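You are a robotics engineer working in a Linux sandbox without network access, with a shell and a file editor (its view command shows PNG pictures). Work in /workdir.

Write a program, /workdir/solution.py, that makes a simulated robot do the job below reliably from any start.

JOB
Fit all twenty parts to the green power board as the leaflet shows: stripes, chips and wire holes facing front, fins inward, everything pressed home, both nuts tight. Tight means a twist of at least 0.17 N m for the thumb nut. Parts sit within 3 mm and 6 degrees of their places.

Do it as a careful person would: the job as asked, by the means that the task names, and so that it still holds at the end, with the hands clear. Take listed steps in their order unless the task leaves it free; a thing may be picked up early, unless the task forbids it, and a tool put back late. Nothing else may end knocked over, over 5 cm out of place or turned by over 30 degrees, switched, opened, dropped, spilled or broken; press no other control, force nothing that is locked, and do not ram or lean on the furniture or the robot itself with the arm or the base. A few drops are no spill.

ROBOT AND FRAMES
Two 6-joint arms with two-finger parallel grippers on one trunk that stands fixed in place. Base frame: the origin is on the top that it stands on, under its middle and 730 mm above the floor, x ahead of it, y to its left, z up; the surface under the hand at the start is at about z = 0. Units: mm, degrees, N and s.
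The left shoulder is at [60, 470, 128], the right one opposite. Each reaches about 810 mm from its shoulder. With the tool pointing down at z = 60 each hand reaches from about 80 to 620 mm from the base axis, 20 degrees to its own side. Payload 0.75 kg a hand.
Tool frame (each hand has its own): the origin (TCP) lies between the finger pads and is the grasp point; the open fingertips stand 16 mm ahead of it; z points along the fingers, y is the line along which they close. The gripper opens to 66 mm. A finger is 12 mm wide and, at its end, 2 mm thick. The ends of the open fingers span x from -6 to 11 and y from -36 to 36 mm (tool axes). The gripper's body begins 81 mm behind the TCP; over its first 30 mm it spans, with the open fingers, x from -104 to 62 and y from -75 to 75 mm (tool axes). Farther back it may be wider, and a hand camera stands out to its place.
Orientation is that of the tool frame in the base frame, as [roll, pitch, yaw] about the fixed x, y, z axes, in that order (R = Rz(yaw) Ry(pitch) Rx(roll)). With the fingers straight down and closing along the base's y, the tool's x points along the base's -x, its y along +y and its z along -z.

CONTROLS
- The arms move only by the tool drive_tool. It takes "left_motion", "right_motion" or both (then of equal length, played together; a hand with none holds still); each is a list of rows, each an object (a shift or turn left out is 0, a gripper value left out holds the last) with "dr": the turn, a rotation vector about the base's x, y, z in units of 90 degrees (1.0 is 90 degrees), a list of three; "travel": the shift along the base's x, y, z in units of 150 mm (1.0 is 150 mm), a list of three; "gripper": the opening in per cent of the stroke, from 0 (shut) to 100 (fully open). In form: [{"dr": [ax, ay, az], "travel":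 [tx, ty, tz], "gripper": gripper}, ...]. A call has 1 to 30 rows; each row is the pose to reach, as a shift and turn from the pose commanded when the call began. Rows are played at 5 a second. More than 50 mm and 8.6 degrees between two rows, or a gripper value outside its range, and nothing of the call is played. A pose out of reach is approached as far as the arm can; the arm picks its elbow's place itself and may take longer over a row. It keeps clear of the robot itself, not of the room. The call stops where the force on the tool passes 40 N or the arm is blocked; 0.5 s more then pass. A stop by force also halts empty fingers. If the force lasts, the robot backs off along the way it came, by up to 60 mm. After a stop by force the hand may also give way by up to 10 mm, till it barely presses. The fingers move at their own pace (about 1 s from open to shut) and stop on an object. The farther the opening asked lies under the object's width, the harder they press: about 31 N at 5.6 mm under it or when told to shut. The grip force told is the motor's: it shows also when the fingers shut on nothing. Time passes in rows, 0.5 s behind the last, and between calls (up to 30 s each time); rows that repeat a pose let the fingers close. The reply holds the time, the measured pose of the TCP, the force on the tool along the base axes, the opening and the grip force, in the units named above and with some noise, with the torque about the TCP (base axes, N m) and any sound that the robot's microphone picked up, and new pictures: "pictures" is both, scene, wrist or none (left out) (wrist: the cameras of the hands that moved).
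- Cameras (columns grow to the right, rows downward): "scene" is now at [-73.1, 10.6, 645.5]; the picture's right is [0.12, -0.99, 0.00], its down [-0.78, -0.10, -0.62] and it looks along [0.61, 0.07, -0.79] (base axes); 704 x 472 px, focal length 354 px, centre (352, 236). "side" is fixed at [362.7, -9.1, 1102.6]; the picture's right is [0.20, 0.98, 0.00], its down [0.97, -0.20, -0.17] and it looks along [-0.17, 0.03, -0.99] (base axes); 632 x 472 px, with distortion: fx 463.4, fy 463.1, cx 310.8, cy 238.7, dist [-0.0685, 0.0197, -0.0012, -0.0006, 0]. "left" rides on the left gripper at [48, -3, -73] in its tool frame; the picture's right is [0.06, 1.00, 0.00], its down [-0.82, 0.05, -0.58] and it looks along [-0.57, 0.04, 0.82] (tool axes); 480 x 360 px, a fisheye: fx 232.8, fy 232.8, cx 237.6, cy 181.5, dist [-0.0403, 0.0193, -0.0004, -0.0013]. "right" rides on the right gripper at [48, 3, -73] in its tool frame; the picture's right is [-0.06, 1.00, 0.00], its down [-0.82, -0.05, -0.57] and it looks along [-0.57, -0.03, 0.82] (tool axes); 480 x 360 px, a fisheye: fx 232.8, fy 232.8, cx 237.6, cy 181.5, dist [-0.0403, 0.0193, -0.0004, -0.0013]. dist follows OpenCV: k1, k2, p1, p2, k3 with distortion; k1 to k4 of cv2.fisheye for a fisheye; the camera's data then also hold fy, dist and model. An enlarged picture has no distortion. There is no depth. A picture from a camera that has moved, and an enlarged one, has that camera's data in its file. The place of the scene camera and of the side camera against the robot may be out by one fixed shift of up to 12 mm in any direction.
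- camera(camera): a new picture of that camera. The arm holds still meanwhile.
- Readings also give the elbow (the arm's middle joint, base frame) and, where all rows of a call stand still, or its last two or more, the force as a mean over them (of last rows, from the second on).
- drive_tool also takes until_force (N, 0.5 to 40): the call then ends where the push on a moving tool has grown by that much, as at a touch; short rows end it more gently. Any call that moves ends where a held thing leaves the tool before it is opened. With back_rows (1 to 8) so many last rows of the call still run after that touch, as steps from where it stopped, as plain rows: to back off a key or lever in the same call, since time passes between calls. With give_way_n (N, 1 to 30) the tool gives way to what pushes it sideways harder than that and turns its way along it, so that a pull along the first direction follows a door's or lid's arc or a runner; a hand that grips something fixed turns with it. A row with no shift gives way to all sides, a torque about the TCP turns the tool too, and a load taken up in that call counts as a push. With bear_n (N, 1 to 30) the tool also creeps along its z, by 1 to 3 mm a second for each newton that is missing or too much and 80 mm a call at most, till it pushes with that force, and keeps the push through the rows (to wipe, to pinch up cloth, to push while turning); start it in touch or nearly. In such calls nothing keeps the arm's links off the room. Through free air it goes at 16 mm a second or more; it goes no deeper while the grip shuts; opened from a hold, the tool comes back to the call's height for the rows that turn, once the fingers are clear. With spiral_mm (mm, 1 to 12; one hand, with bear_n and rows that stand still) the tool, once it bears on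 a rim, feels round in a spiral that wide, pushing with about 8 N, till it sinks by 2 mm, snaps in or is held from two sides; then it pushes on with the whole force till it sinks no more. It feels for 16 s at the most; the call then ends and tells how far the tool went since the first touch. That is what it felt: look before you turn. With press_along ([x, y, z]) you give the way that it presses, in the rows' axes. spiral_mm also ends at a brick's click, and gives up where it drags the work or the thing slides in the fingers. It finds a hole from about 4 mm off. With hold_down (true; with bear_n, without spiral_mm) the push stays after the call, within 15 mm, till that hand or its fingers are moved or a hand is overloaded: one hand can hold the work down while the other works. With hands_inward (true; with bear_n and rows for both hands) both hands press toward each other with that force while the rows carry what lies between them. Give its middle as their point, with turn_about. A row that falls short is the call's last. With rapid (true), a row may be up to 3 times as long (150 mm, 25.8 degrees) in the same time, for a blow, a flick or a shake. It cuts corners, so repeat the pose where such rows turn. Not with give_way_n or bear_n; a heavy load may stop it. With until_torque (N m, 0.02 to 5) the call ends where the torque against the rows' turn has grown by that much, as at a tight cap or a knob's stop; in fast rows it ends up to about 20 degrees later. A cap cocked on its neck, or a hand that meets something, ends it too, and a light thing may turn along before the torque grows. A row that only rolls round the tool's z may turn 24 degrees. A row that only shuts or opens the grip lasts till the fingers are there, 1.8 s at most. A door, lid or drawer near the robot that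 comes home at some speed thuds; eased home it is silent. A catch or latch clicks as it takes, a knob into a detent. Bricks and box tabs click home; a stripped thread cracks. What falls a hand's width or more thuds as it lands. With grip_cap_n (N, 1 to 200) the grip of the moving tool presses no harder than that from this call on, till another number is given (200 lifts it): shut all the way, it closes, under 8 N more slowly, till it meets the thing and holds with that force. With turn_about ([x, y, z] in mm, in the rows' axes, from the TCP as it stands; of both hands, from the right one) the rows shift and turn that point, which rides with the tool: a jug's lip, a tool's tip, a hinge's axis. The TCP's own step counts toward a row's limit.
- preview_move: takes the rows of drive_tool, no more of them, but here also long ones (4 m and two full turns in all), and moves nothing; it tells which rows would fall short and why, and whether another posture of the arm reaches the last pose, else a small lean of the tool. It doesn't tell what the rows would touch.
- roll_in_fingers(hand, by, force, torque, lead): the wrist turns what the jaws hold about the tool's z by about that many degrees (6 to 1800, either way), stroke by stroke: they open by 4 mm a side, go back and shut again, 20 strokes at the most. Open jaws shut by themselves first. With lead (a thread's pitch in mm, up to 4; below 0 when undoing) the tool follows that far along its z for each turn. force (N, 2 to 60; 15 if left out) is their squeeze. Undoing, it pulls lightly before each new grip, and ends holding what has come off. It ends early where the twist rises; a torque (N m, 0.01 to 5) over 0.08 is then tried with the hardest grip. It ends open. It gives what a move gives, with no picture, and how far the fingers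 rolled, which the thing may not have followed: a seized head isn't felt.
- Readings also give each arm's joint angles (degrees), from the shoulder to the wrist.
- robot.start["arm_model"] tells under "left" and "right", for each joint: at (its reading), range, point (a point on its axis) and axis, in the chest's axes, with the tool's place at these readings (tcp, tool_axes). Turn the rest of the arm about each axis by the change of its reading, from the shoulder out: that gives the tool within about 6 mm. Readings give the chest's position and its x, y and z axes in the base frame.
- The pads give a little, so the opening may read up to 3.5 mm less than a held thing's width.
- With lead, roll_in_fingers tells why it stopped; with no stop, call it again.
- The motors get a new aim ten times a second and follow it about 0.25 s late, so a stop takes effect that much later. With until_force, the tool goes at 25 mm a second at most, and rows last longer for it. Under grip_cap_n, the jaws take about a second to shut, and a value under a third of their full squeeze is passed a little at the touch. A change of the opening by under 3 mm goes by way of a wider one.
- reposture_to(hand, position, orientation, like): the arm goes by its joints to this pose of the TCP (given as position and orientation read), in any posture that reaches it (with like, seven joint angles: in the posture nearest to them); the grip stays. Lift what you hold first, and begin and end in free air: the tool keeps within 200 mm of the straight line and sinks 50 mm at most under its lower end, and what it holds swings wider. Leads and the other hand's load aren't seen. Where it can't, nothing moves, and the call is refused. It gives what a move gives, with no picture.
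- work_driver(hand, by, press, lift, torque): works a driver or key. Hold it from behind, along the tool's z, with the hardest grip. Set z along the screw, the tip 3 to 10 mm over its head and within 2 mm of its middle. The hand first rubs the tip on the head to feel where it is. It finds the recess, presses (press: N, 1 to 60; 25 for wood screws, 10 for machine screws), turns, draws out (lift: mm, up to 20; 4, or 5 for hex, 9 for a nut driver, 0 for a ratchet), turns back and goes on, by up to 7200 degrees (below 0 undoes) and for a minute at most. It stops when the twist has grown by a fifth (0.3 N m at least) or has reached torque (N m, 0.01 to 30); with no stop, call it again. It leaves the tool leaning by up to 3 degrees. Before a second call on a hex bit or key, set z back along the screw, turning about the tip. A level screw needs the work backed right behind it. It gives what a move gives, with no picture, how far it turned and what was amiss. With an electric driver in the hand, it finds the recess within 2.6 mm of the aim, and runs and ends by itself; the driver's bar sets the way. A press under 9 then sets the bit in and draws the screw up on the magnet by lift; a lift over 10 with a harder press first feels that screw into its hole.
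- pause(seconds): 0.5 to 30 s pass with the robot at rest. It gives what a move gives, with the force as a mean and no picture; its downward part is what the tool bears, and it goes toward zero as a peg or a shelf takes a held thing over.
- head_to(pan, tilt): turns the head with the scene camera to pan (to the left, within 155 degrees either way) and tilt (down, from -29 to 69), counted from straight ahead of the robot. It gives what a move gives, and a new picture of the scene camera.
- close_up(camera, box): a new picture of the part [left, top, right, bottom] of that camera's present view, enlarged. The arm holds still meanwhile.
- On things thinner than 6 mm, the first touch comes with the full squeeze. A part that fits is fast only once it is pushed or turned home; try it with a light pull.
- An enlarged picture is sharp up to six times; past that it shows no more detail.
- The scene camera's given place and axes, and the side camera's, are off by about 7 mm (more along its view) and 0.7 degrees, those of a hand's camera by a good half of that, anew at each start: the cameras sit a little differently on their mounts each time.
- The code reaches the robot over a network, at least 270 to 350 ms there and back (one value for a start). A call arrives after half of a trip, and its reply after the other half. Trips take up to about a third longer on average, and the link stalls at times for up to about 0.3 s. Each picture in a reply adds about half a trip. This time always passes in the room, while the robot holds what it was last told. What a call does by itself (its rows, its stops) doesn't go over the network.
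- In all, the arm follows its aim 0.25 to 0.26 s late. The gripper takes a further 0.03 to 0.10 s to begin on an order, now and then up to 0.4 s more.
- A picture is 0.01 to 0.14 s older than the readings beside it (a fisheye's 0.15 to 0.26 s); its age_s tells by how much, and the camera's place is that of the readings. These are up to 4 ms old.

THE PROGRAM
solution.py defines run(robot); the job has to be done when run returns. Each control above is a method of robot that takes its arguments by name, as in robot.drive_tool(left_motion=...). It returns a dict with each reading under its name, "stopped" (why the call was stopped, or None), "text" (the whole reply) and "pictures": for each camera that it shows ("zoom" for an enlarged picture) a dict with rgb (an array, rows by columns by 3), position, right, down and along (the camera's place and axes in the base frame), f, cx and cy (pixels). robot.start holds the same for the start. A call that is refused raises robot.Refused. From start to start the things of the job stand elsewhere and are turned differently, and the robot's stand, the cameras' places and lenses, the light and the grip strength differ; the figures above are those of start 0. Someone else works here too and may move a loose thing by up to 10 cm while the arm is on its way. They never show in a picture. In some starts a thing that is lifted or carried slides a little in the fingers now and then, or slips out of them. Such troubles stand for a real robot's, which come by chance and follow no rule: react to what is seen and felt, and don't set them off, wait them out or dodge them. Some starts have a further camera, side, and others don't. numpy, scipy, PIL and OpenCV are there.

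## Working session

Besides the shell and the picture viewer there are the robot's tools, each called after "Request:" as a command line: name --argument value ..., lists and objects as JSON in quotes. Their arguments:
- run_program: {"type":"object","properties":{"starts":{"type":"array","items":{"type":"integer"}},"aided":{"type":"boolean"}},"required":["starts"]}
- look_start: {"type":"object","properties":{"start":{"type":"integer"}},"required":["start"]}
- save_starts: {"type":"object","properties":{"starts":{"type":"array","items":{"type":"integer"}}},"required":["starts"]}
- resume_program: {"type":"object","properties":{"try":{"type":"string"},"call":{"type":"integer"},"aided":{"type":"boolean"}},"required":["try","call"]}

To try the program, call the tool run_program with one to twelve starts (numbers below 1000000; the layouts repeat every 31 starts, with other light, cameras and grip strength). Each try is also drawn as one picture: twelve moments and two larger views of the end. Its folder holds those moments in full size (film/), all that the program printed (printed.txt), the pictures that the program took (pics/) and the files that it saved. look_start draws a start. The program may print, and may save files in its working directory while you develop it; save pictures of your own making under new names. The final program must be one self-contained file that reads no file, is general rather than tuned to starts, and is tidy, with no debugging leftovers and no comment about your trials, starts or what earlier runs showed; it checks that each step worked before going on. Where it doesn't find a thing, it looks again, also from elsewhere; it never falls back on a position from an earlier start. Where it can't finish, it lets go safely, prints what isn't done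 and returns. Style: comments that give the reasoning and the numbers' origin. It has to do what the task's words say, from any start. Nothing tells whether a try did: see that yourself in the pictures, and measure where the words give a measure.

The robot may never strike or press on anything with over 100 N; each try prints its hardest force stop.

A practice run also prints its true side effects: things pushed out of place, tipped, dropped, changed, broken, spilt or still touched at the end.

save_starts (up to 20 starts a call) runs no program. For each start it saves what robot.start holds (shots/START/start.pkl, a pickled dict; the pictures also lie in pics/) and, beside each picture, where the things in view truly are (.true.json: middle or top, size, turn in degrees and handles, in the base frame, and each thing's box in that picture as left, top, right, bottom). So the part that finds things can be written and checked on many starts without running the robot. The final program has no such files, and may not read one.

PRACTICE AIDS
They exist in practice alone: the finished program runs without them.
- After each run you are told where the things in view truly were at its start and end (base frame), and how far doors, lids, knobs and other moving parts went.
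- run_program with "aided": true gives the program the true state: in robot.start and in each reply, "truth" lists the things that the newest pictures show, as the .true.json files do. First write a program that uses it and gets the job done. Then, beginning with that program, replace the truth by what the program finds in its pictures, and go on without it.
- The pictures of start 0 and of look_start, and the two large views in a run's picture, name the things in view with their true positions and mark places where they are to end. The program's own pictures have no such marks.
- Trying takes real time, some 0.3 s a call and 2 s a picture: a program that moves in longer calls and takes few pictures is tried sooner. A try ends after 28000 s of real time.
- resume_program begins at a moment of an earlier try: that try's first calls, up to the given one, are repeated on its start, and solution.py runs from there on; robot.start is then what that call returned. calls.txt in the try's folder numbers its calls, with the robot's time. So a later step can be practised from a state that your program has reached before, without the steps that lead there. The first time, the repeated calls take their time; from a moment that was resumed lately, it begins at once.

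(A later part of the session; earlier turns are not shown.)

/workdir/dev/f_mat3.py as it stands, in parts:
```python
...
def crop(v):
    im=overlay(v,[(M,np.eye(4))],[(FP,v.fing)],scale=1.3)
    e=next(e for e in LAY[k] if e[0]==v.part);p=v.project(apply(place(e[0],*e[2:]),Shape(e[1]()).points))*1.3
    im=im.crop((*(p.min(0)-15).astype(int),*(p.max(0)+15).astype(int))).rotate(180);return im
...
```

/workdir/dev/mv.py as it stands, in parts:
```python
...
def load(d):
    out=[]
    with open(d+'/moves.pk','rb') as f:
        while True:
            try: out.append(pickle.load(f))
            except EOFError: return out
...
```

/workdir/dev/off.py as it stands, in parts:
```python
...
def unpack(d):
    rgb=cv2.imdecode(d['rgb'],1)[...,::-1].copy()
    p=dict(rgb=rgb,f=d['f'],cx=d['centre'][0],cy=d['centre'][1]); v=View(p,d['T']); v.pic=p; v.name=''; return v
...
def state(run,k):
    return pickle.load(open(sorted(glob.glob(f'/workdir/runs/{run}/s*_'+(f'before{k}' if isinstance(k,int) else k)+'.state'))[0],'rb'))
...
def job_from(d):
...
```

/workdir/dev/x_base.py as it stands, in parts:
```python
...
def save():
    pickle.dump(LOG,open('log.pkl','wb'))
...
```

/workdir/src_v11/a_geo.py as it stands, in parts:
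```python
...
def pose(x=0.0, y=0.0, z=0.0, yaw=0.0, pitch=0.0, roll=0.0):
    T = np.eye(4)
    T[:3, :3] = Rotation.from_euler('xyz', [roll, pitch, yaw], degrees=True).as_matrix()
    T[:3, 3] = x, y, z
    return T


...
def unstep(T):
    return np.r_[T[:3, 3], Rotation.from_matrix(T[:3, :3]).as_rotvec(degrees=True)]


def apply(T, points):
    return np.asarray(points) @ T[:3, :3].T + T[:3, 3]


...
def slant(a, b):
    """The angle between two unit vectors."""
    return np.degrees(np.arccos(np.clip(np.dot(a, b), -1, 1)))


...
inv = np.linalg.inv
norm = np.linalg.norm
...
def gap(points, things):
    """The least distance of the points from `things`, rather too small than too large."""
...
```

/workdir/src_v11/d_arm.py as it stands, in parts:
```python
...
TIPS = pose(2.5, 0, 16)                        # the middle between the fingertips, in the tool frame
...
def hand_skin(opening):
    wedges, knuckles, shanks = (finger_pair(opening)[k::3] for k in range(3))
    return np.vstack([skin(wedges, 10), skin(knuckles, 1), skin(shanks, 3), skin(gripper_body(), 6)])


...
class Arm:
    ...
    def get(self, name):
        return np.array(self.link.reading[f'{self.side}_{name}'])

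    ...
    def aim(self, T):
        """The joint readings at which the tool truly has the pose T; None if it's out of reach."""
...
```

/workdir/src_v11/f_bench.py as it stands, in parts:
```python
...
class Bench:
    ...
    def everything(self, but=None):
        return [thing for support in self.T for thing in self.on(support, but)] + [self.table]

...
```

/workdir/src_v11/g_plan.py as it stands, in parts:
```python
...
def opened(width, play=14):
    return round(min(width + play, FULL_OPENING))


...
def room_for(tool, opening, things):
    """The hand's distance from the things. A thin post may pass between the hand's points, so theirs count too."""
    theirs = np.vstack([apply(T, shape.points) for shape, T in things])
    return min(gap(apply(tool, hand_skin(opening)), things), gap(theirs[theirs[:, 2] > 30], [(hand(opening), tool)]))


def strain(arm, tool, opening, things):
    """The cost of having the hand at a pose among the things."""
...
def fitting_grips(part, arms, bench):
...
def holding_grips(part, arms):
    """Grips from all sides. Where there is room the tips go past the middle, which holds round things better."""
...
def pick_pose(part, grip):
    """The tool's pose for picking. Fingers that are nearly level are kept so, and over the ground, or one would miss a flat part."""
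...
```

View /workdir/tmp/m.png

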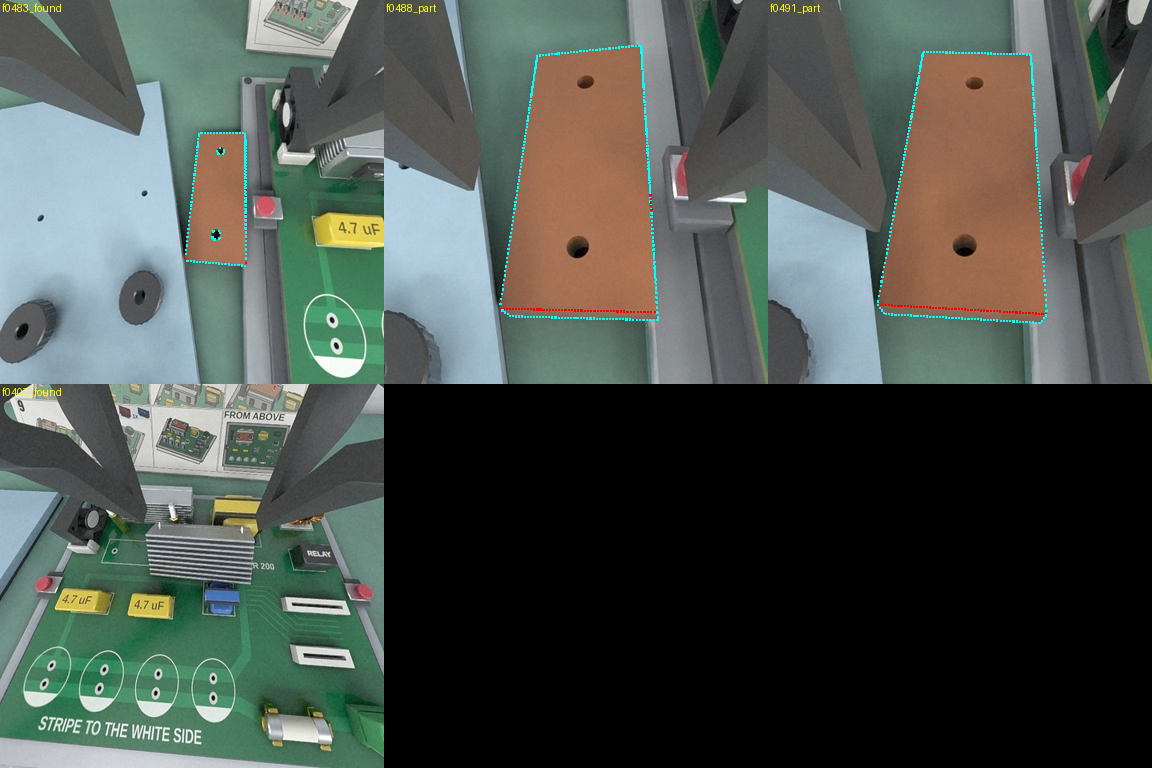

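View /workdir/runs/042_start54/film.png

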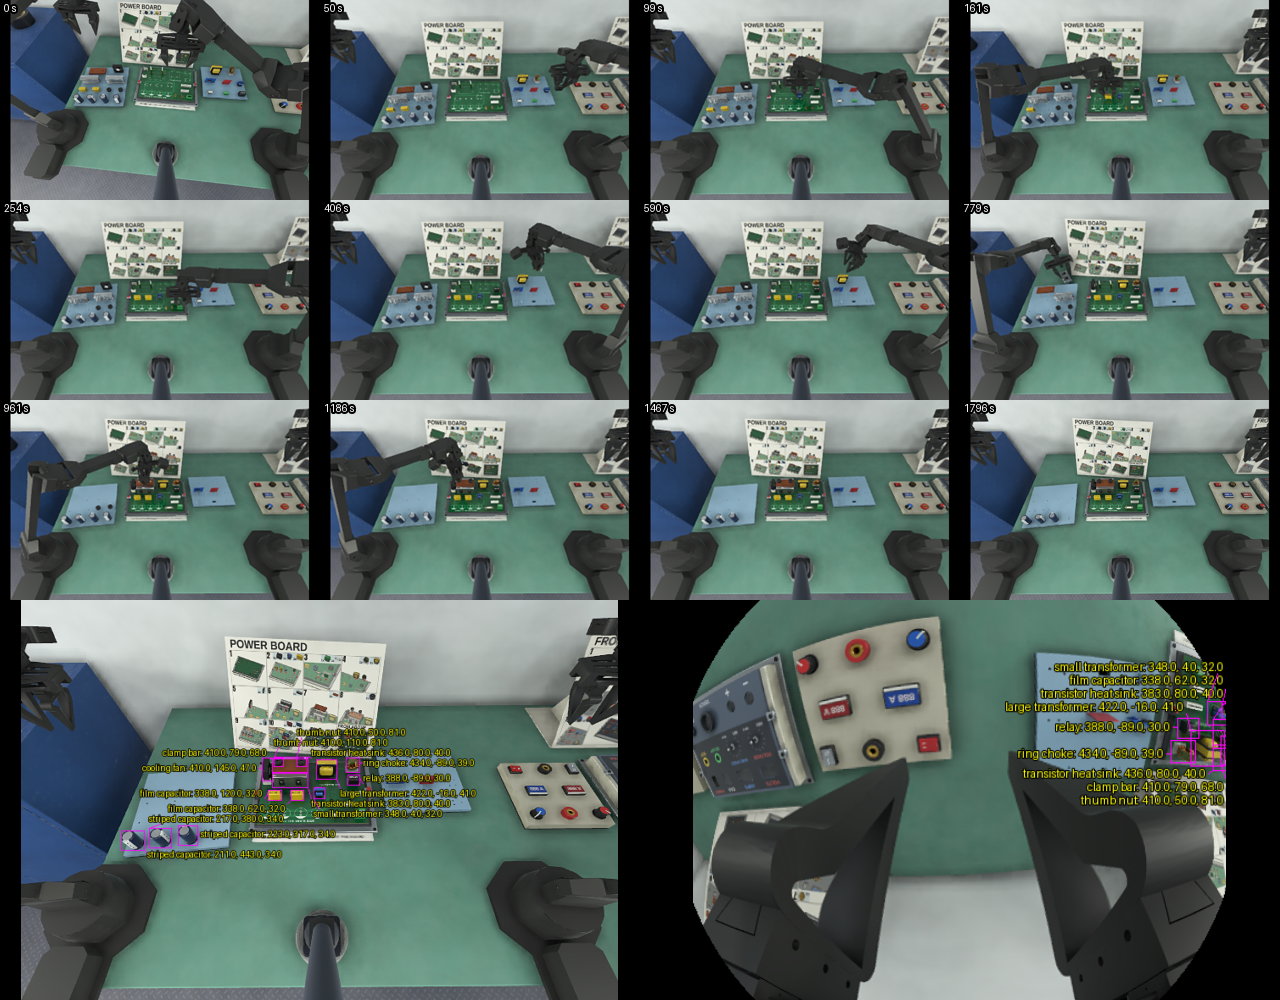

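```bash
cd /workdir; ls runs/042_start54 | grep -v "^f[0-9]\|^s[0-9]"; grep -n "def table" -A16 src/c_models.py; grep -n "def board" -A40 src/c_models.py; W=170 dev/lg.sh 042_start54 410 445 zzz | grep -v "moved\|fit bear" | head -40
```

```text
calls.txt
film
film.png
log.txt
moves.pk
pics
printed.txt
solution.py
214:def table():
215-    """As much of its top as the hands reach, and the foot of the robot's mast, in the base frame."""
216-    return [box((-110, 640), 600, (-20, 0), TABLE, traced=False),
217-            turned([(56, 0), (56, 20), (35, 150)], SHADE, traced=False, sides=16)]
131:def board():
132-    solids = [box(P('pcb.x', 100), P('pcb.y', 140), (-1.6, 0), GREEN),
133-              box(106, 146, (-10, -2), (60, 62, 68), traced=False),
134-              box(117, 159, (-22, -11), (105, 112, 125), traced=False),
135-              box((-139, -117), 150, (-22, -21.5), WHITE, traced=False)]
136-    line = P('pcb.line', 0.3)
137-
138-    def pads(x, y, places):
139-        for dx, dy in places:
140-            solids.extend([disc(x + dx, y + dy, 0, P('pcb.ring', 3), (165, 170, 170), 3), disc(x + dx, y + dy, 0, P('pcb.hole', 1.55), HOLE, 4)])
141-
142-    def printed(x, y, half_x, half_y, places):
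143-        solids.extend([patch(x, y, 0, half_x + line, half_y + line, WHITE), patch(x, y, 0, half_x - line, half_y - line, GREEN, 2)])
144-        pads(x, y, places)
145-
146-    for y in (115, 73, 31, -11):
147-        r = P('pcb.capr', 16)
148-        solids += [disc(-70, y, 0, r + line, WHITE),
149-                   flat(arc(r - line, 0, -P('pcb.capa', 125), P('pcb.capa', 125), 32) + (-70, y, 0), GREEN, 2)]
150-        pads(-70, y, PINS['striped'])
151-    for y in (100, 42):
152-        printed(-22, y, P('pcb.fx', 8.5), P('pcb.fy', 17), PINS['film'])
153-    for x in (26, 74):
154-        printed(x, 60, P('pcb.hx', 13), P('pcb.hy', 46), PINS['sink'])
155-    printed(-12, -16, P('pcb.sx', 13.5), P('pcb.sy', 14.5), PINS['small'])
156-    printed(62, -36, P('pcb.lx', 23), P('pcb.ly', 28), PINS['large'])
157-    printed(74, -109, P('pcb.cx', 12), P('pcb.cy', 19), PINS['choke'])
158-    printed(28, -109, P('pcb.rx', 11), P('pcb.ry', 16), PINS['relay'])
159-    for y in (P('post.y0', 30), P('post.y1', 90)):
160-        r, h, s, top = P('post.r', 4), P('post.h', 40), P('post.s', 2.5), P('post.top', 62)
161-        solids += [s.moved(pose(P('post.x', 50), y)) for s in (
162-            turned([(r, 0), (r, h)], BRASS, sides=6), turned([(s, h), (s, top - s), (0.7 * s, top - 0.3 * s), (0.1, top)], WHITE, sides=16))]
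163-    for k in (-1, 1):
164-        x0, x1, x2, y0, y1, h = P('g.x0', 18), P('g.x1', 25.5), P('g.x2', 28.5), P('g.y0', 8), P('g.y1', 11), P('g.h', 14)
165-        walls = [box((k * x1, k * x2), y1, (0, h), WHITE, P('g.b', 0.7))]
166-        walls += [box((k * x0, k * x1), (j * y0, j * y1), (0, h), WHITE, P('g.b', 0.7)) for j in (-1, 1)]
167-        solids += [s.moved(pose(P('g.x', 50), P('g.y', 124))) for s in walls]
168-
169-    def socket(x, y, half_x, half_y, height, wall_x, wall_y, colour):
170-        solids.extend([box((x - half_x, x + half_x), (y - half_y, y + half_y), (0, height), colour),
171-                       patch(x, y, height, half_x - wall_x, half_y - wall_y, np.array(colour) * 0.4)])
410 712s drive l 4 [391.7, 224.6, 154.8] F [-5.1, 4.5, -1.6] o 65.6 0.1 
410 712s DROPPED rear heat sink 0.338496412684104
410 712s TROUBLE rear heat sink DROPPED on purpose
411 716s drive l 16 [341.3, 500.2, 280.1] F [1.6, -0.8, -4.8] o 39.4 0.1 
413 716s fit search q.9 587 [-0.0 -0.0 -0.3 0.0 0.0 0.0] 
415 716s fit search q.9 585 [1.7 -1.0 -0.3 -0.0 -0.0 0.0] 
422 716s SPOTS [[561.0, 359.0, 0.0], [514.0, 321.0, 0.0], [432.0, -86.0, 22.0]]
425 716s fit guess q.8 395 [0.0 0.0 -0.0 0.0 0.0 -0] [np.float64(0.898429319371727)]
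426 739s drive l 11 [505.0, 316.0, 130.1] F [-7.9, 2.5, -1.2] o 65.6 0.2 
428 739s doubles [0.9 0.8 0.2 0.2] [0]
428 739s likeliest [0] [0] 0 0.0 0.0
428 739s fit found q.9 274 [-0.0 -0 -0 0 -0 -0] [0.9 1153.7 1 513.7 320.3 18.3 1 -0 -0.0]
428 739s FOUND rear heat sink stray [522.6 304.7 16.4 -47.8 -82.5 -46.2]
428 739s GRIP rear heat sink [('left', 0.8, 41.6, [-2, -1, 21, 62, 80, 80]), ('right', 1.8, 41.6, [2, -21, 21, 76, -58, -58]), ('left', 8.3, 24, [0, 0, 24, -6, -6, -90])]
429 766s drive l 11 [343.4, 497.7, 283.5] F [4.7, -0.6, 0.0] o 39.4 0.1 
430 769s drive l 11 [512.0, 326.4, 124.9] F [-9.0, 2.6, -1.9] o 55.6 0.0 
431 771s drive l 4 [512.3, 326.5, 73.1] F [-0.4, 0.8, 6.4] o 55.4 0.0 
433 771s fit part q.8 528 [0.9 -0.3 -1.9 0.8 1.4 0.1] 
433 771s doubles [0.8 0.6 0.1 0.1] [0]
433 771s likeliest [0] [0] 0 0.0 0.0
434 775s drive l 6 [511.8, 325.3, 34.8] F [-0.7, -0.1, 6.9] o 55.6 0.1 
436 775s fit part q.8 542 [-0.2 0.1 -1.0 0.2 -0.2 -0.0] 
437 778s drive l 3 [510.1, 327.0, 23.7] F [-0.1, -0.1, 7.4] o 55.6 0.2 
438 779s drive l 1 [509.8, 327.1, 22.9] F [4.4, -0.6, 10.9] o 41.3 30.9 
438 779s shut [0.1 -0.0 0.5 -0.2 0.0 0.2] width 41.6 41.3
439 782s drive l 6 [508.8, 327.8, 39.0] F [0.6, 0.0, -6.2] o 41.3 30.7 
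440 784s drive l 7 [509.9, 327.9, 126.5] F [-0.2, 0.2, -5.0] o 41.3 31.1 
441 789s repos l 0 {'hand': 'left', 'position': [187.4555813122748, 14.81480145389007, 230.1949180446482], 'orientation': [89.2925044142239, -15.12313819461296, 0.3149597
442 789s fit part q.8 580 [-0.4 0.1 0.9 -0.4 -1.0 0.1] 
442 789s hold [-0.5 0.1 0.4 -0.4 -1.1 0.1]
443 791s drive r 1 [343.0, -496.1, 280.6] F [-1.1, 0.1, -1.9] o 55.9 0.0 
444 794s repos r 0 {'hand': 'right', 'position': [218.456631579761, -85.4594572403432, 233.8308693851065], 'orientation': [86.7958327334176, 15.02090287324773, 178.439353
445 794s fit meet q.9 881 [4.0 6.9 6.4 1.5 -1.0 -0.2] [0.9 0.1 -0 -0.0 -0.2 0.0 -0.1]
```

```bash
cd /workdir; python - <<'E'
import json,glob
for s in range(0,24):
    f=glob.glob(f'shots/{s}/**/*scene*.true.json',recursive=True)
    if not f: continue
    d=json.load(open(f[0]))
    d=d if isinstance(d,list) else d.get('things',d)
    out=[(t['name'],t.get('middle') or t.get('top'),t.get('size'),t.get('turn')) for t in d if 'leaf' in t['name'] or 'board' in t['name'] or 'card' in t['name']]
    print(s,out)
    if s>3: break
print([t['name'] for t in d])
E
```

```text
0 []
1 []
2 []
3 []
4 []
['transistor heat sink', 'transistor heat sink', 'cooling fan', 'clamp bar', 'film capacitor', 'film capacitor', 'large transformer', 'small transformer', 'ring choke', 'relay', 'thumb nut', 'thumb nut', 'striped capacitor', 'striped capacitor', 'striped capacitor', 'striped capacitor']
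```

```bash
cd /workdir; ls runs/042_start54/film; cat runs/042_start54/printed.txt | tail -5; python - <<'E'
from PIL import Image
import glob
fs=sorted(glob.glob('/workdir/runs/042_start54/film/*'))
ims=[Image.open(f) for f in fs[6:9]]
print([i.size for i in ims])
W=Image.new('RGB',(1260,400))
for k,i in enumerate(ims):
    w,h=i.size
    W.paste(i.crop((int(w*.15),0,int(w*.75),int(h*.85))).resize((420,400)),(420*k,0))
W.save('/workdir/tmp/m.png')
E
```

```text
00_0s.png
01_50s.png
02_99s.png
03_161s.png
04_254s.png
05_406s.png
06_590s.png
07_779s.png
08_961s.png
09_1186s.png
10_1467s.png
11_1796s.png
TROUBLE 971 striped capacitor 1 out of reach
TROUBLE 997 striped capacitor 1 out of reach
TROUBLE 1014 striped capacitor 1 out of reach
Stopped: striped capacitor 1: out of reach
Not fitted: striped capacitor 1, striped capacitor 2, striped capacitor 3, striped capacitor 4, red card, blue card
[(640, 400), (640, 400), (640, 400)]
```

View /workdir/tmp/m.png

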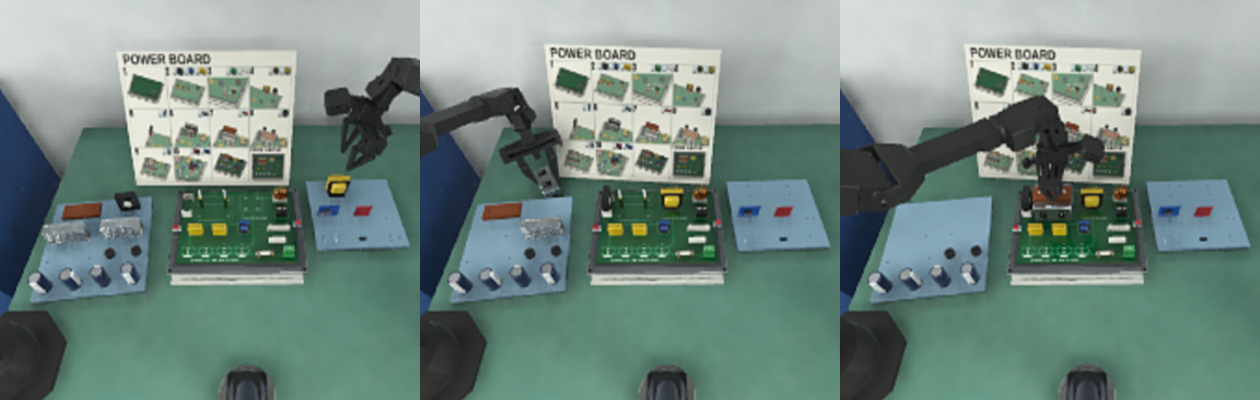

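```bash
cd /workdir/dev; sed -n 1,60p ../src/b_see.py | grep -n "def \|class " ; cat > leaf.py <<'E'
from off import *
from PIL import Image
W=Image.new('RGB',(1200,4*220))
for k,s in enumerate(range(12,24)):
    d=state(f'041_start{s}',0); B=d['bench']['T']['board']; vs=[unpack(v) for v in d['views']]
    xs=np.arange(300,80,-1.0); ys=np.arange(300,-300,-1.5)
    X,Y=np.meshgrid(xs,ys,indexing='ij'); P_=apply(B,np.c_[X.ravel(),Y.ravel(),np.full(X.size,-22.)])
    out=np.zeros(X.shape+(3,),np.uint8)
    for v in (vs[0],vs[2],vs[1]):
        p=apply(inv(v.T),P_); px=(v.f*p[:,:2]/p[:,2:]+v.centre).astype(np.float32).reshape(X.shape+(2,))
        im=cv2.remap(v.raw,px[...,0],px[...,1],1); ok=(px[...,0]>0)&(px[...,1]>0)&(px[...,0]<v.raw.shape[1]-1)&(px[...,1]<v.raw.shape[0]-1)
        out[ok]=im[ok]
    for x in (150,200): out[int(300-x),::6]=(255,0,0)
    for y in (-200,0,200): out[::6,int((300-y)/1.5)]=(255,0,0)
    W.paste(Image.fromarray(out),(400*(k%3),220*(k//3))); print(s,unstep(B).round(0))
W.save('/workdir/tmp/m.png')
E
python leaf.py
```

```text
5:def camera_pose(picture):
12:class View:
15:    def __init__(self, picture, T, riders=()):
23:    def cover(self):
26:    def project(self, points):
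30:    def rays(self, pixels):
34:    def holds(self, pixels, margin=3):
37:    def read(self, pixels):
43:def tint(rgb):
49:class Trace:
52:    def __init__(self, view, things, others, spacing=4.0, most=900):
12 [372.  69.  22.   0.   0.  -1.]
13 [318.  33.  22.   0.   0.  -0.]
14 [371.  22.  22.   0.   0.  -0.]
15 [356.  74.  22.   0.   0.   0.]
16 [363.  11.  22.   0.   0.  -0.]
17 [314.  22.  22.   0.   0.  -0.]
18 [378.  66.  22.   0.   0.  -1.]
19 [317.  24.  22.   0.   0.   0.]
20 [313.  22.  22.   0.   0.  -1.]
21 [358.  69.  22.   0.   0.   0.]
22 [306.  18.  22.   0.   0.   0.]
23 [380.  25.  22.   0.   0.  -0.]
```

View /workdir/tmp/m.png

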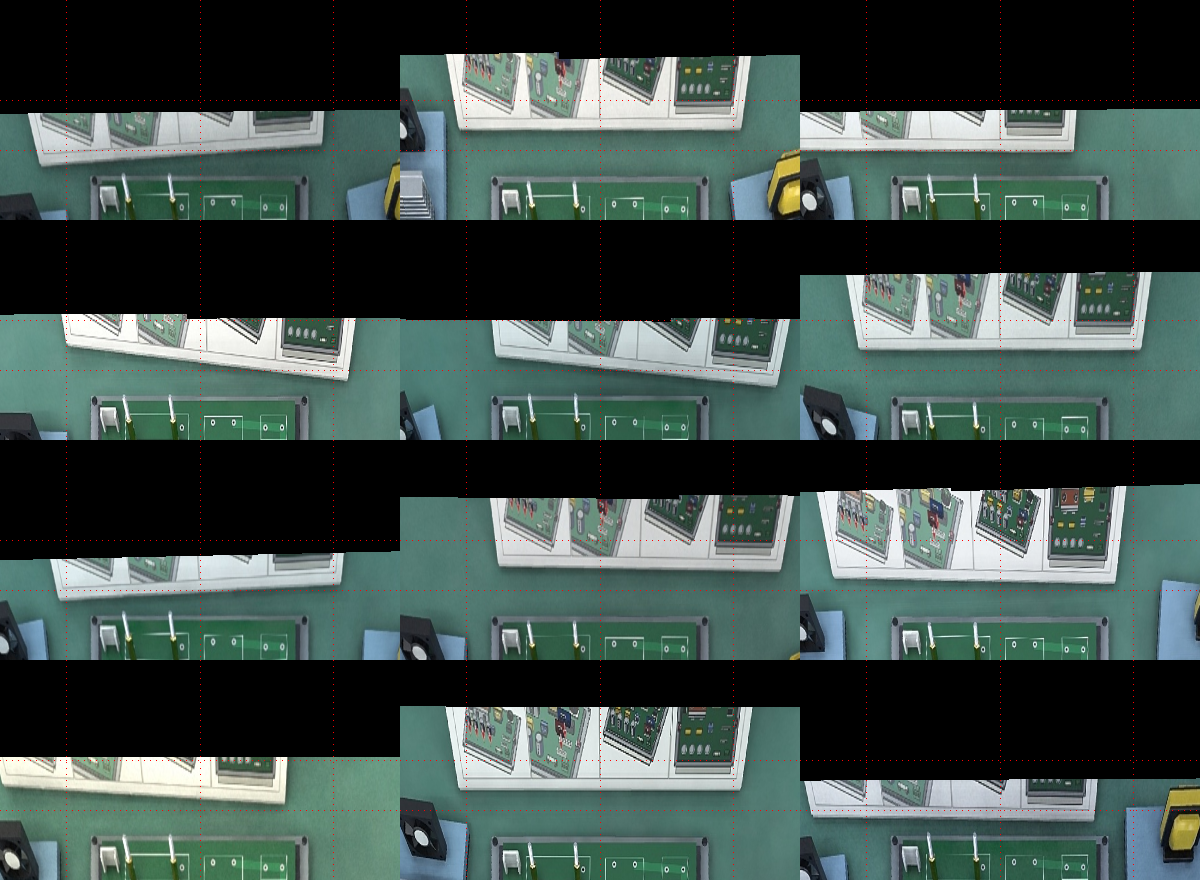

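View /workdir/start0/pics/000_scene.png

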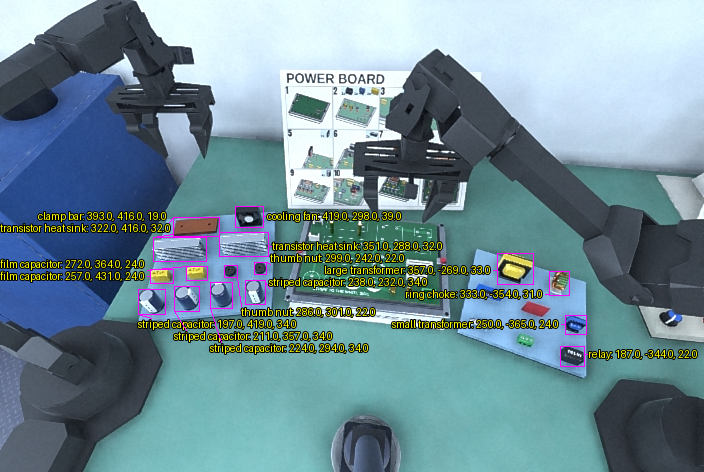

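```bash
cd /workdir; python - <<'E'
import json,numpy as np
c=json.load(open('start0/pics/000_scene.json'))
o=np.array(c['position']); R=np.array([c['right'],c['down'],c['along']])
ray=lambda u,v: np.array([(u-c['cx'])/c['f'],(v-c['cy'])/c['f'],1])@R
b=[o+ray(*p)*(-o[2]/ray(*p)[2]) for p in ((288,208),(466,210))]
w=np.linalg.norm(b[0]-b[1]); print(b,w)
t=[ray(281,70),ray(481,72)]
n=np.cross(b[1]-b[0],[0,0,1]); n/=np.linalg.norm(n)
t=[x/abs(x[2]) for x in t]; s=w/np.linalg.norm(t[0]-t[1]); print([o+s*x for x in t])
E
grep -n "def spots" -A42 src/b_see.py; grep -n "def gap" -A14 src/a_geo.py; grep -n "def finger_pair" -A28 src/c_models.py
```

```text
[array([495.29136356, 238.86379312,   0.        ]), array([ 541.70831086, -196.02120938,    0.        ])] 437.35511703432593
[array([668.66893674, 258.23874933, 256.81358341]), array([ 712.99935507, -176.86389649,  256.81358341])]
261:def spots(view, shape, known, before=None, count=5):
262-    """The points on the known things in front of which the lost thing is likeliest seen, and how plainly."""
263-    pixels = np.stack(np.meshgrid(*(np.arange(1.0, size, 2) for size in view.size)), -1)
264-    surprise = Surprise(view, pixels, shape, known, before)
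265-    points = (view.T[:3, 3] + surprise.rays * np.minimum(surprise.distance, 1e4)[:, None]).reshape(*pixels.shape[:2], 3)
266-    radius = shape.radius * view.f / np.median(surprise.distance) / 2
267-    gain = np.maximum(surprise.gain.max(2), -0.1) * np.isfinite(surprise.distance).reshape(pixels.shape[:2])
268-    gain = cv2.GaussianBlur(gain, (0, 0), 0.3 * radius)
269-    for _ in range(count):
270-        i, j = np.unravel_index(np.argmax(gain), gain.shape)
271-        if gain[i, j] < 0.03:
272-            return
273-        yield gain[i, j], points[i, j]
274-        gain[norm(pixels - pixels[i, j], axis=2) < 3 * radius] = 0
275-
276-
277-def square(middle, half, grain):
278-    return middle + grain * np.stack(np.meshgrid(*[np.arange(-half, half + 1)] * 2), -1)
279-
280-
281-def colour_judge(view, shape, known, centre, distance):
282-    """A function that shifts a pose seen at the pixel `centre` to where its colours fit: gives score and pixel."""
283-    half, shift = 15, 13
284-    grain = 1.15 * shape.radius * view.f / distance / half
285-    surprise = Surprise(view, square(centre, half + shift, grain), shape, known)
286-    # A known thing that stands in front may hide it.
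287-    hidden = (surprise.distance < distance - shape.radius / 2).reshape(*surprise.gain.shape[:2], 1)
288-    gain = np.where(hidden, np.maximum(surprise.gain, 0), surprise.gain)
289-    gain = (gain + gain.max(2, keepdims=True)) / 2          # the grid is too coarse to hit a fin's colour each time
290-    pixels, rays = square(centre, shift, grain).reshape(-1, 2), view.rays(square(centre, half, grain).reshape(-1, 2))
291-    windows = np.lib.stride_tricks.sliding_window_view(gain, (2 * half + 1, 2 * half + 1), (0, 1)).reshape(len(pixels), -1)
292-
293-    def judge(T):
294-        colour = cast([(shape, T)], view.T[:3, 3], rays)[1]
295-        scores = windows @ (colour == surprise.palette[:, None]).all(2).ravel()
296-        return scores.max(), pixels[np.argmax(scores)]
297-    return judge
298-
299-
300-def edge_maps(rgb, spread):
301-    """For each of twelve directions, how plainly an edge across it shows within `spread` pixels, from 0 to 1."""
302-    down, right = np.gradient(np.log(np.maximum(rgb, 0) + 40).astype(np.float32), axis=(0, 1))
303-    power, maps = (down ** 2 + right ** 2).sum(2) + 1e-9, []
164:def gap(points, things):
165-    """The least distance of the points from `things`, rather too small than too large."""
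166-    least = 30.0
167-    for shape, T in things:
168-        local = apply(inv(T), points)
169-        for k in np.nonzero(cdist(shape.centres, local).min(1) < shape.radii + least)[0]:
170-            planes, own = shape.planes[k], shape.solids[k].points
171-            from_box = norm(local - np.clip(local, own.min(0), own.max(0)), axis=1)
172-            from_faces = (local @ planes[:, :3].T + planes[:, 3]).max(1)
173-            least = min(least, np.where(from_box > 0, np.maximum(from_box, from_faces), from_faces).min())
174-    return least
175-
176-
177-def corners(shape, T, margin=0.0):
178-    low, high = shape.points.min(0) - margin, shape.points.max(0) + margin
198:def finger_pair(opening):
199-    right = finger()
200-    left = [s.moved(np.diag([1, -1, 1, 1.0])) for s in right]
201-    return [s.moved(pose(y=opening / 2)) for s in right] + [s.moved(pose(y=-opening / 2)) for s in left]
202-
203-
204-def gripper_body():
205-    """What stands behind the fingers: the body as the robot's data give it, and the camera."""
206-    return [box((-104, 62), 75, (-111, -81), BLACK), box((32, 76), 23, (-105, -62), BLACK)]
207-
208-
209-def mat(half_x, half_y):
210-    """Its frame lies in the middle of the foam's top face."""
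211-    return [box(half_x, half_y, (P('mat.z', -10), 0), FOAM), box(half_x, half_y, (-14, P('mat.z', -10)), BLACK, traced=False)]
212-
213-
214-def table():
215-    """As much of its top as the hands reach, and the foot of the robot's mast, in the base frame."""
216-    return [box((-110, 640), 600, (-20, 0), TABLE, traced=False),
217-            turned([(56, 0), (56, 20), (35, 150)], SHADE, traced=False, sides=16)]
```

```bash
cd /workdir/dev; cat > dbg52.py <<'E'
from off import *
import time
job=job_from(state('042_start52','stray10')); b=job.bench; part=b.parts[10]; arms=list(job.arms.values())
print(unstep(inv(b.T['board'])@part.T).round(1))
things=b.everything(part)
holds=holding_grips(part,arms)
print(len(holds), len(fitting_grips(part,arms,b)))
for g in holds:
    tool=pick_pose(part,g); tilt=slant(tool[:3,2],(0,0,-1))
    if tilt>50 or g.arm.side!='left': continue
    print(g.width, unstep(g.pose@TIPS).round().astype(int), 'tilt %.0f'%tilt, 'pinch %.1f'%gap(apply(tool,hand_skin(round(g.width+2))),things), 'room',[round(room_for(tool,opened(g.width,p),things),1) for p in (14,8,4)], g.arm.aim(tool) is not None)
E
python dbg52.py | head -50; grep -n "def heat_sink" -A12 ../src/c_models.py; grep -n "def finger()" -A14 ../src/c_models.py
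```

```text
[ 35.1   4.6  44.4 165.6  -7.3 -57.6]
1596 8
24 [  0 -39  23 -12  12  89] tilt 43 pinch -8.5 room [np.float64(-8.4), np.float64(-8.5), np.float64(-8.4)] True
24 [  0 -40  21 -12  12  89] tilt 43 pinch -8.5 room [np.float64(-8.5), np.float64(-8.5), np.float64(-8.4)] True
24 [  0 -41  17 -12  12  89] tilt 43 pinch -8.4 room [np.float64(-8.0), np.float64(-8.5), np.float64(-8.2)] True
24 [  0 -40  23   0   0  90] tilt 39 pinch -7.7 room [np.float64(-8.4), np.float64(-8.5), np.float64(-8.5)] True
24 [  0 -40  21   0   0  90] tilt 39 pinch -8.3 room [np.float64(-8.5), np.float64(-8.2), np.float64(-8.5)] True
24 [  0 -40  17   0   0  90] tilt 39 pinch -7.3 room [np.float64(-8.2), np.float64(-8.4), np.float64(-8.0)] True
24 [  0 -40  21  12 -12  89] tilt 39 pinch -7.0 room [np.float64(-8.4), np.float64(-8.4), np.float64(-7.6)] False
24 [  0 -39  17  12 -12  89] tilt 39 pinch -5.6 room [np.float64(-8.4), np.float64(-7.6), np.float64(-6.2)] False
24 [  0 -40  21  12  12 -89] tilt 39 pinch -7.0 room [np.float64(-8.8), np.float64(-8.2), np.float64(-7.6)] False
24 [  0 -39  17  12  12 -89] tilt 39 pinch -5.7 room [np.float64(-8.4), np.float64(-7.5), np.float64(-6.3)] False
24 [  0 -40  23   0   0 -90] tilt 39 pinch -7.4 room [np.float64(-8.4), np.float64(-8.5), np.float64(-8.2)] True
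24 [  0 -40  21   0   0 -90] tilt 39 pinch -8.3 room [np.float64(-8.4), np.float64(-8.2), np.float64(-8.0)] True
24 [  0 -40  17   0   0 -90] tilt 39 pinch -7.0 room [np.float64(-7.9), np.float64(-8.1), np.float64(-7.7)] True
24 [  0 -39  23 -12 -12 -89] tilt 43 pinch -8.4 room [np.float64(-8.4), np.float64(-8.5), np.float64(-8.4)] True
24 [  0 -40  21 -12 -12 -89] tilt 43 pinch -8.2 room [np.float64(-8.4), np.float64(-8.2), np.float64(-8.4)] True
24 [  0 -41  17 -12 -12 -89] tilt 43 pinch -8.1 room [np.float64(-8.5), np.float64(-8.5), np.float64(-8.4)] True
24 [  0   1  23 -12  12  89] tilt 43 pinch -7.1 room [np.float64(-8.4), np.float64(-8.3), np.float64(-7.9)] True
24 [  0   0  21 -12  12  89] tilt 43 pinch -8.0 room [np.float64(-8.4), np.float64(-8.2), np.float64(-8.4)] True
24 [  0  -1  17 -12  12  89] tilt 43 pinch -7.1 room [np.float64(-8.4), np.float64(-8.5), np.float64(-7.1)] True
24 [ 0  0 23  0  0 90] tilt 39 pinch -5.6 room [np.float64(-7.3), np.float64(-5.4), np.float64(-6.0)] True
24 [ 0  0 21  0  0 90] tilt 39 pinch -4.3 room [np.float64(-6.4), np.float64(-4.3), np.float64(-4.7)] True
24 [ 0  0 17  0  0 90] tilt 39 pinch -3.2 room [np.float64(-4.0), np.float64(-3.6), np.float64(-3.8)] False
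24 [  0  -1  23  12 -12  89] tilt 39 pinch -8.7 room [np.float64(-8.5), np.float64(-8.7), np.float64(-8.4)] False
24 [  0   0  21  12 -12  89] tilt 39 pinch -8.4 room [np.float64(-8.6), np.float64(-8.7), np.float64(-8.5)] False
24 [  0   1  17  12 -12  89] tilt 39 pinch -7.5 room [np.float64(-8.1), np.float64(-7.8), np.float64(-7.6)] False
24 [  0   0  21  24 -24  88] tilt 43 pinch -10.3 room [np.float64(-10.6), np.float64(-10.4), np.float64(-10.5)] False
24 [  0   2  18  24 -24  88] tilt 43 pinch -8.7 room [np.float64(-10.4), np.float64(-10.7), np.float64(-9.5)] False
24 [  0   2  18  24  24 -88] tilt 43 pinch -9.4 room [np.float64(-10.5), np.float64(-10.5), np.float64(-10.2)] False
24 [  0  -1  23  12  12 -89] tilt 39 pinch -9.3 room [np.float64(-10.1), np.float64(-10.1), np.float64(-9.2)] False
24 [  0   0  21  12  12 -89] tilt 39 pinch -9.3 room [np.float64(-10.2), np.float64(-10.0), np.float64(-9.9)] False
24 [  0   1  17  12  12 -89] tilt 39 pinch -8.1 room [np.float64(-10.2), np.float64(-10.1), np.float64(-8.5)] False
24 [  0   0  23   0   0 -90] tilt 39 pinch -5.7 room [np.float64(-5.5), np.float64(-5.6), np.float64(-5.4)] False
24 [  0   0  21   0   0 -90] tilt 39 pinch -5.0 room [np.float64(-5.3), np.float64(-5.3), np.float64(-5.1)] False
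24 [  0   0  17   0   0 -90] tilt 39 pinch -3.4 room [np.float64(-4.1), np.float64(-4.1), np.float64(-3.8)] False
24 [  0   1  23 -12 -12 -89] tilt 43 pinch -7.1 room [np.float64(-8.1), np.float64(-8.2), np.float64(-7.9)] True
24 [  0   0  21 -12 -12 -89] tilt 43 pinch -7.8 room [np.float64(-8.1), np.float64(-7.6), np.float64(-8.4)] True
24 [  0  -1  17 -12 -12 -89] tilt 43 pinch -5.8 room [np.float64(-7.5), np.float64(-7.6), np.float64(-6.4)] True
24 [  0  40  21 -12  12  89] tilt 43 pinch -8.5 room [np.float64(-10.6), np.float64(-9.3), np.float64(-9.2)] True
24 [  0  39  17 -12  12  89] tilt 43 pinch -8.0 room [np.float64(-10.2), np.float64(-9.4), np.float64(-8.6)] True
24 [ 0 40 23  0  0 90] tilt 39 pinch -7.4 room [np.float64(-11.1), np.float64(-9.3), np.float64(-8.0)] False
24 [ 0 40 21  0  0 90] tilt 39 pinch -7.4 room [np.float64(-10.3), np.float64(-9.2), np.float64(-8.0)] False
24 [ 0 40 17  0  0 90] tilt 39 pinch -6.1 room [np.float64(-9.8), np.float64(-8.0), np.float64(-6.7)] False
24 [  0  39  23  12 -12  89] tilt 39 pinch -6.6 room [np.float64(-10.4), np.float64(-8.7), np.float64(-7.2)] False
24 [  0  40  21  12 -12  89] tilt 39 pinch -6.0 room [np.float64(-10.2), np.float64(-8.1), np.float64(-6.6)] False
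24 [  0  41  17  12 -12  89] tilt 39 pinch -4.7 room [np.float64(-8.9), np.float64(-6.6), np.float64(-5.3)] False
24 [  0  39  23  24 -24  88] tilt 43 pinch -6.9 room [np.float64(-10.1), np.float64(-8.9), np.float64(-7.6)] False
24 [  0  40  21  24 -24  88] tilt 43 pinch -6.5 room [np.float64(-9.7), np.float64(-7.7), np.float64(-6.5)] False
24 [  0  42  18  24 -24  88] tilt 43 pinch -4.9 room [np.float64(-8.7), np.float64(-6.7), np.float64(-5.5)] False
74:def heat_sink():
75-    """Nine fins towards -x, with shade between their tips; the two transistors sit on the back."""
76-    y, h, back, thick = P('hs.y', 45), P('hs.h', 42), P('hs.back', 12), P('hs.fin', 1.6)
77-    lows = np.linspace(P('hs.low', 0.3), h - thick, 9)
78-    return [box((6, back), y, (lows[0], h), STEEL, 0.3), box((-11, 6), y - 0.3, (1, 41), SHADE, traced=False),
79-            *[box((P('hs.front', -12), 6 if k in (0, 8) else -11), y, (z, z + thick), STEEL) for k, z in enumerate(lows)],
80-            *[box((back, P('hs.tx', 16.5)), (k * P('hs.t0', 14), k * P('hs.t1', 30)), (P('hs.tz0', 10), P('hs.tz1', 31)),
81-                  BLACK, 0.6) for k in (-1, 1)], *pins('sink')]
82-
83-
84-def fan():
85-    side = P('fan.w', 7.5)
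86-    hubs = [disc(0, 0, side, P('fan.hub', 8), WHITE).moved(pose(0, 0, 25, roll=r)) for r in (-90, 90)]
188:def finger():
189-    """The finger on the tool's +y side with the grip shut: a wedge that meets the other at its tip."""
190-    tip = [(P('f.near', 7.3), 0, 16), (P('f.far', -2.4), 0, 16)]
191-    root = [(x, y, -25) for x in (P('f.nx', 16), P('f.fx', -16.5)) for y in (P('f.ny', 4), P('f.oy', 18))]
192-    knuckle = turned([(12, 6.5), (12, 28)], BLACK, traced=False, sides=16).moved(pose(13.5, 0, -49, roll=-90))
193-    shank = Solid([(x, y, z) for x, y0, z in ((16.5, 3.3, -24), (-17, 3.3, -24), (21, 6, -60), (-30, 6, -55), (21, 6, -80), (-21, 6, -80))
194-                   for y in (y0, 20 if z > -30 else 36)], BLACK, traced=False)
195-    return [Solid(tip + root, BLACK), knuckle, shank]
196-
197-
198-def finger_pair(opening):
199-    right = finger()
200-    left = [s.moved(np.diag([1, -1, 1, 1.0])) for s in right]
201-    return [s.moved(pose(y=opening / 2)) for s in right] + [s.moved(pose(y=-opening / 2)) for s in left]
202-
```

```bash
cd /workdir/dev; cat > dbg52.py <<'E'
from off import *
job=job_from(state('042_start52','stray10')); b=job.bench; part=b.parts[10]; arms=list(job.arms.values())
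things=b.everything(part)
holds=holding_grips(part,arms); out=[]
for g in holds:
    tool=pick_pose(part,g); tilt=slant(tool[:3,2],(0,0,-1))
    if tilt>80 or g.arm.aim(tool) is None: continue
    out.append((round(min(room_for(tool,opened(g.width,p),things) for p in (8,2)),1), g.arm.side, g.width, unstep(g.pose@TIPS).round().astype(int).tolist(), 'tilt %.0f'%tilt, round(strain(g.arm,tool,opened(g.width,8),things),1)))
for o in sorted(out,key=lambda o:-o[0])[:14]: print(o)
E
python dbg52.py
```

```text
(np.float64(0.2), 'left', 41.6, [-3, -20, 21, 81, 47, 47], 'tilt 54', np.float64(15.0))
(np.float64(0.2), 'right', 41.6, [-3, -20, 21, 81, 47, 47], 'tilt 54', np.float64(13.5))
(np.float64(-0.6), 'left', 41.6, [0, -22, 21, 81, 47, 47], 'tilt 54', inf)
(np.float64(-0.6), 'right', 41.6, [0, -22, 21, 81, 47, 47], 'tilt 54', inf)
(np.float64(-1.4), 'left', 41.6, [-4, 37, 21, -62, 80, -80], 'tilt 52', inf)
(np.float64(-1.4), 'right', 41.6, [-4, 37, 21, -62, 80, -80], 'tilt 52', inf)
(np.float64(-1.8), 'left', 41.6, [2, -23, 21, 81, 47, 47], 'tilt 54', inf)
(np.float64(-1.8), 'right', 41.6, [2, -23, 21, 81, 47, 47], 'tilt 54', inf)
(np.float64(-2.0), 'left', 41.6, [-4, -1, 21, -76, 58, -58], 'tilt 55', inf)
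(np.float64(-2.1), 'left', 41.6, [-4, 0, 21, 69, 69, 69], 'tilt 52', inf)
(np.float64(-2.1), 'right', 41.6, [-4, 0, 21, 69, 69, 69], 'tilt 52', inf)
(np.float64(-2.4), 'left', 41.6, [2, 35, 21, -62, 80, -80], 'tilt 52', inf)
(np.float64(-2.4), 'right', 41.6, [2, 35, 21, -62, 80, -80], 'tilt 52', inf)
(np.float64(-2.8), 'left', 41.6, [0, 0, 21, 69, 69, 69], 'tilt 52', inf)
```

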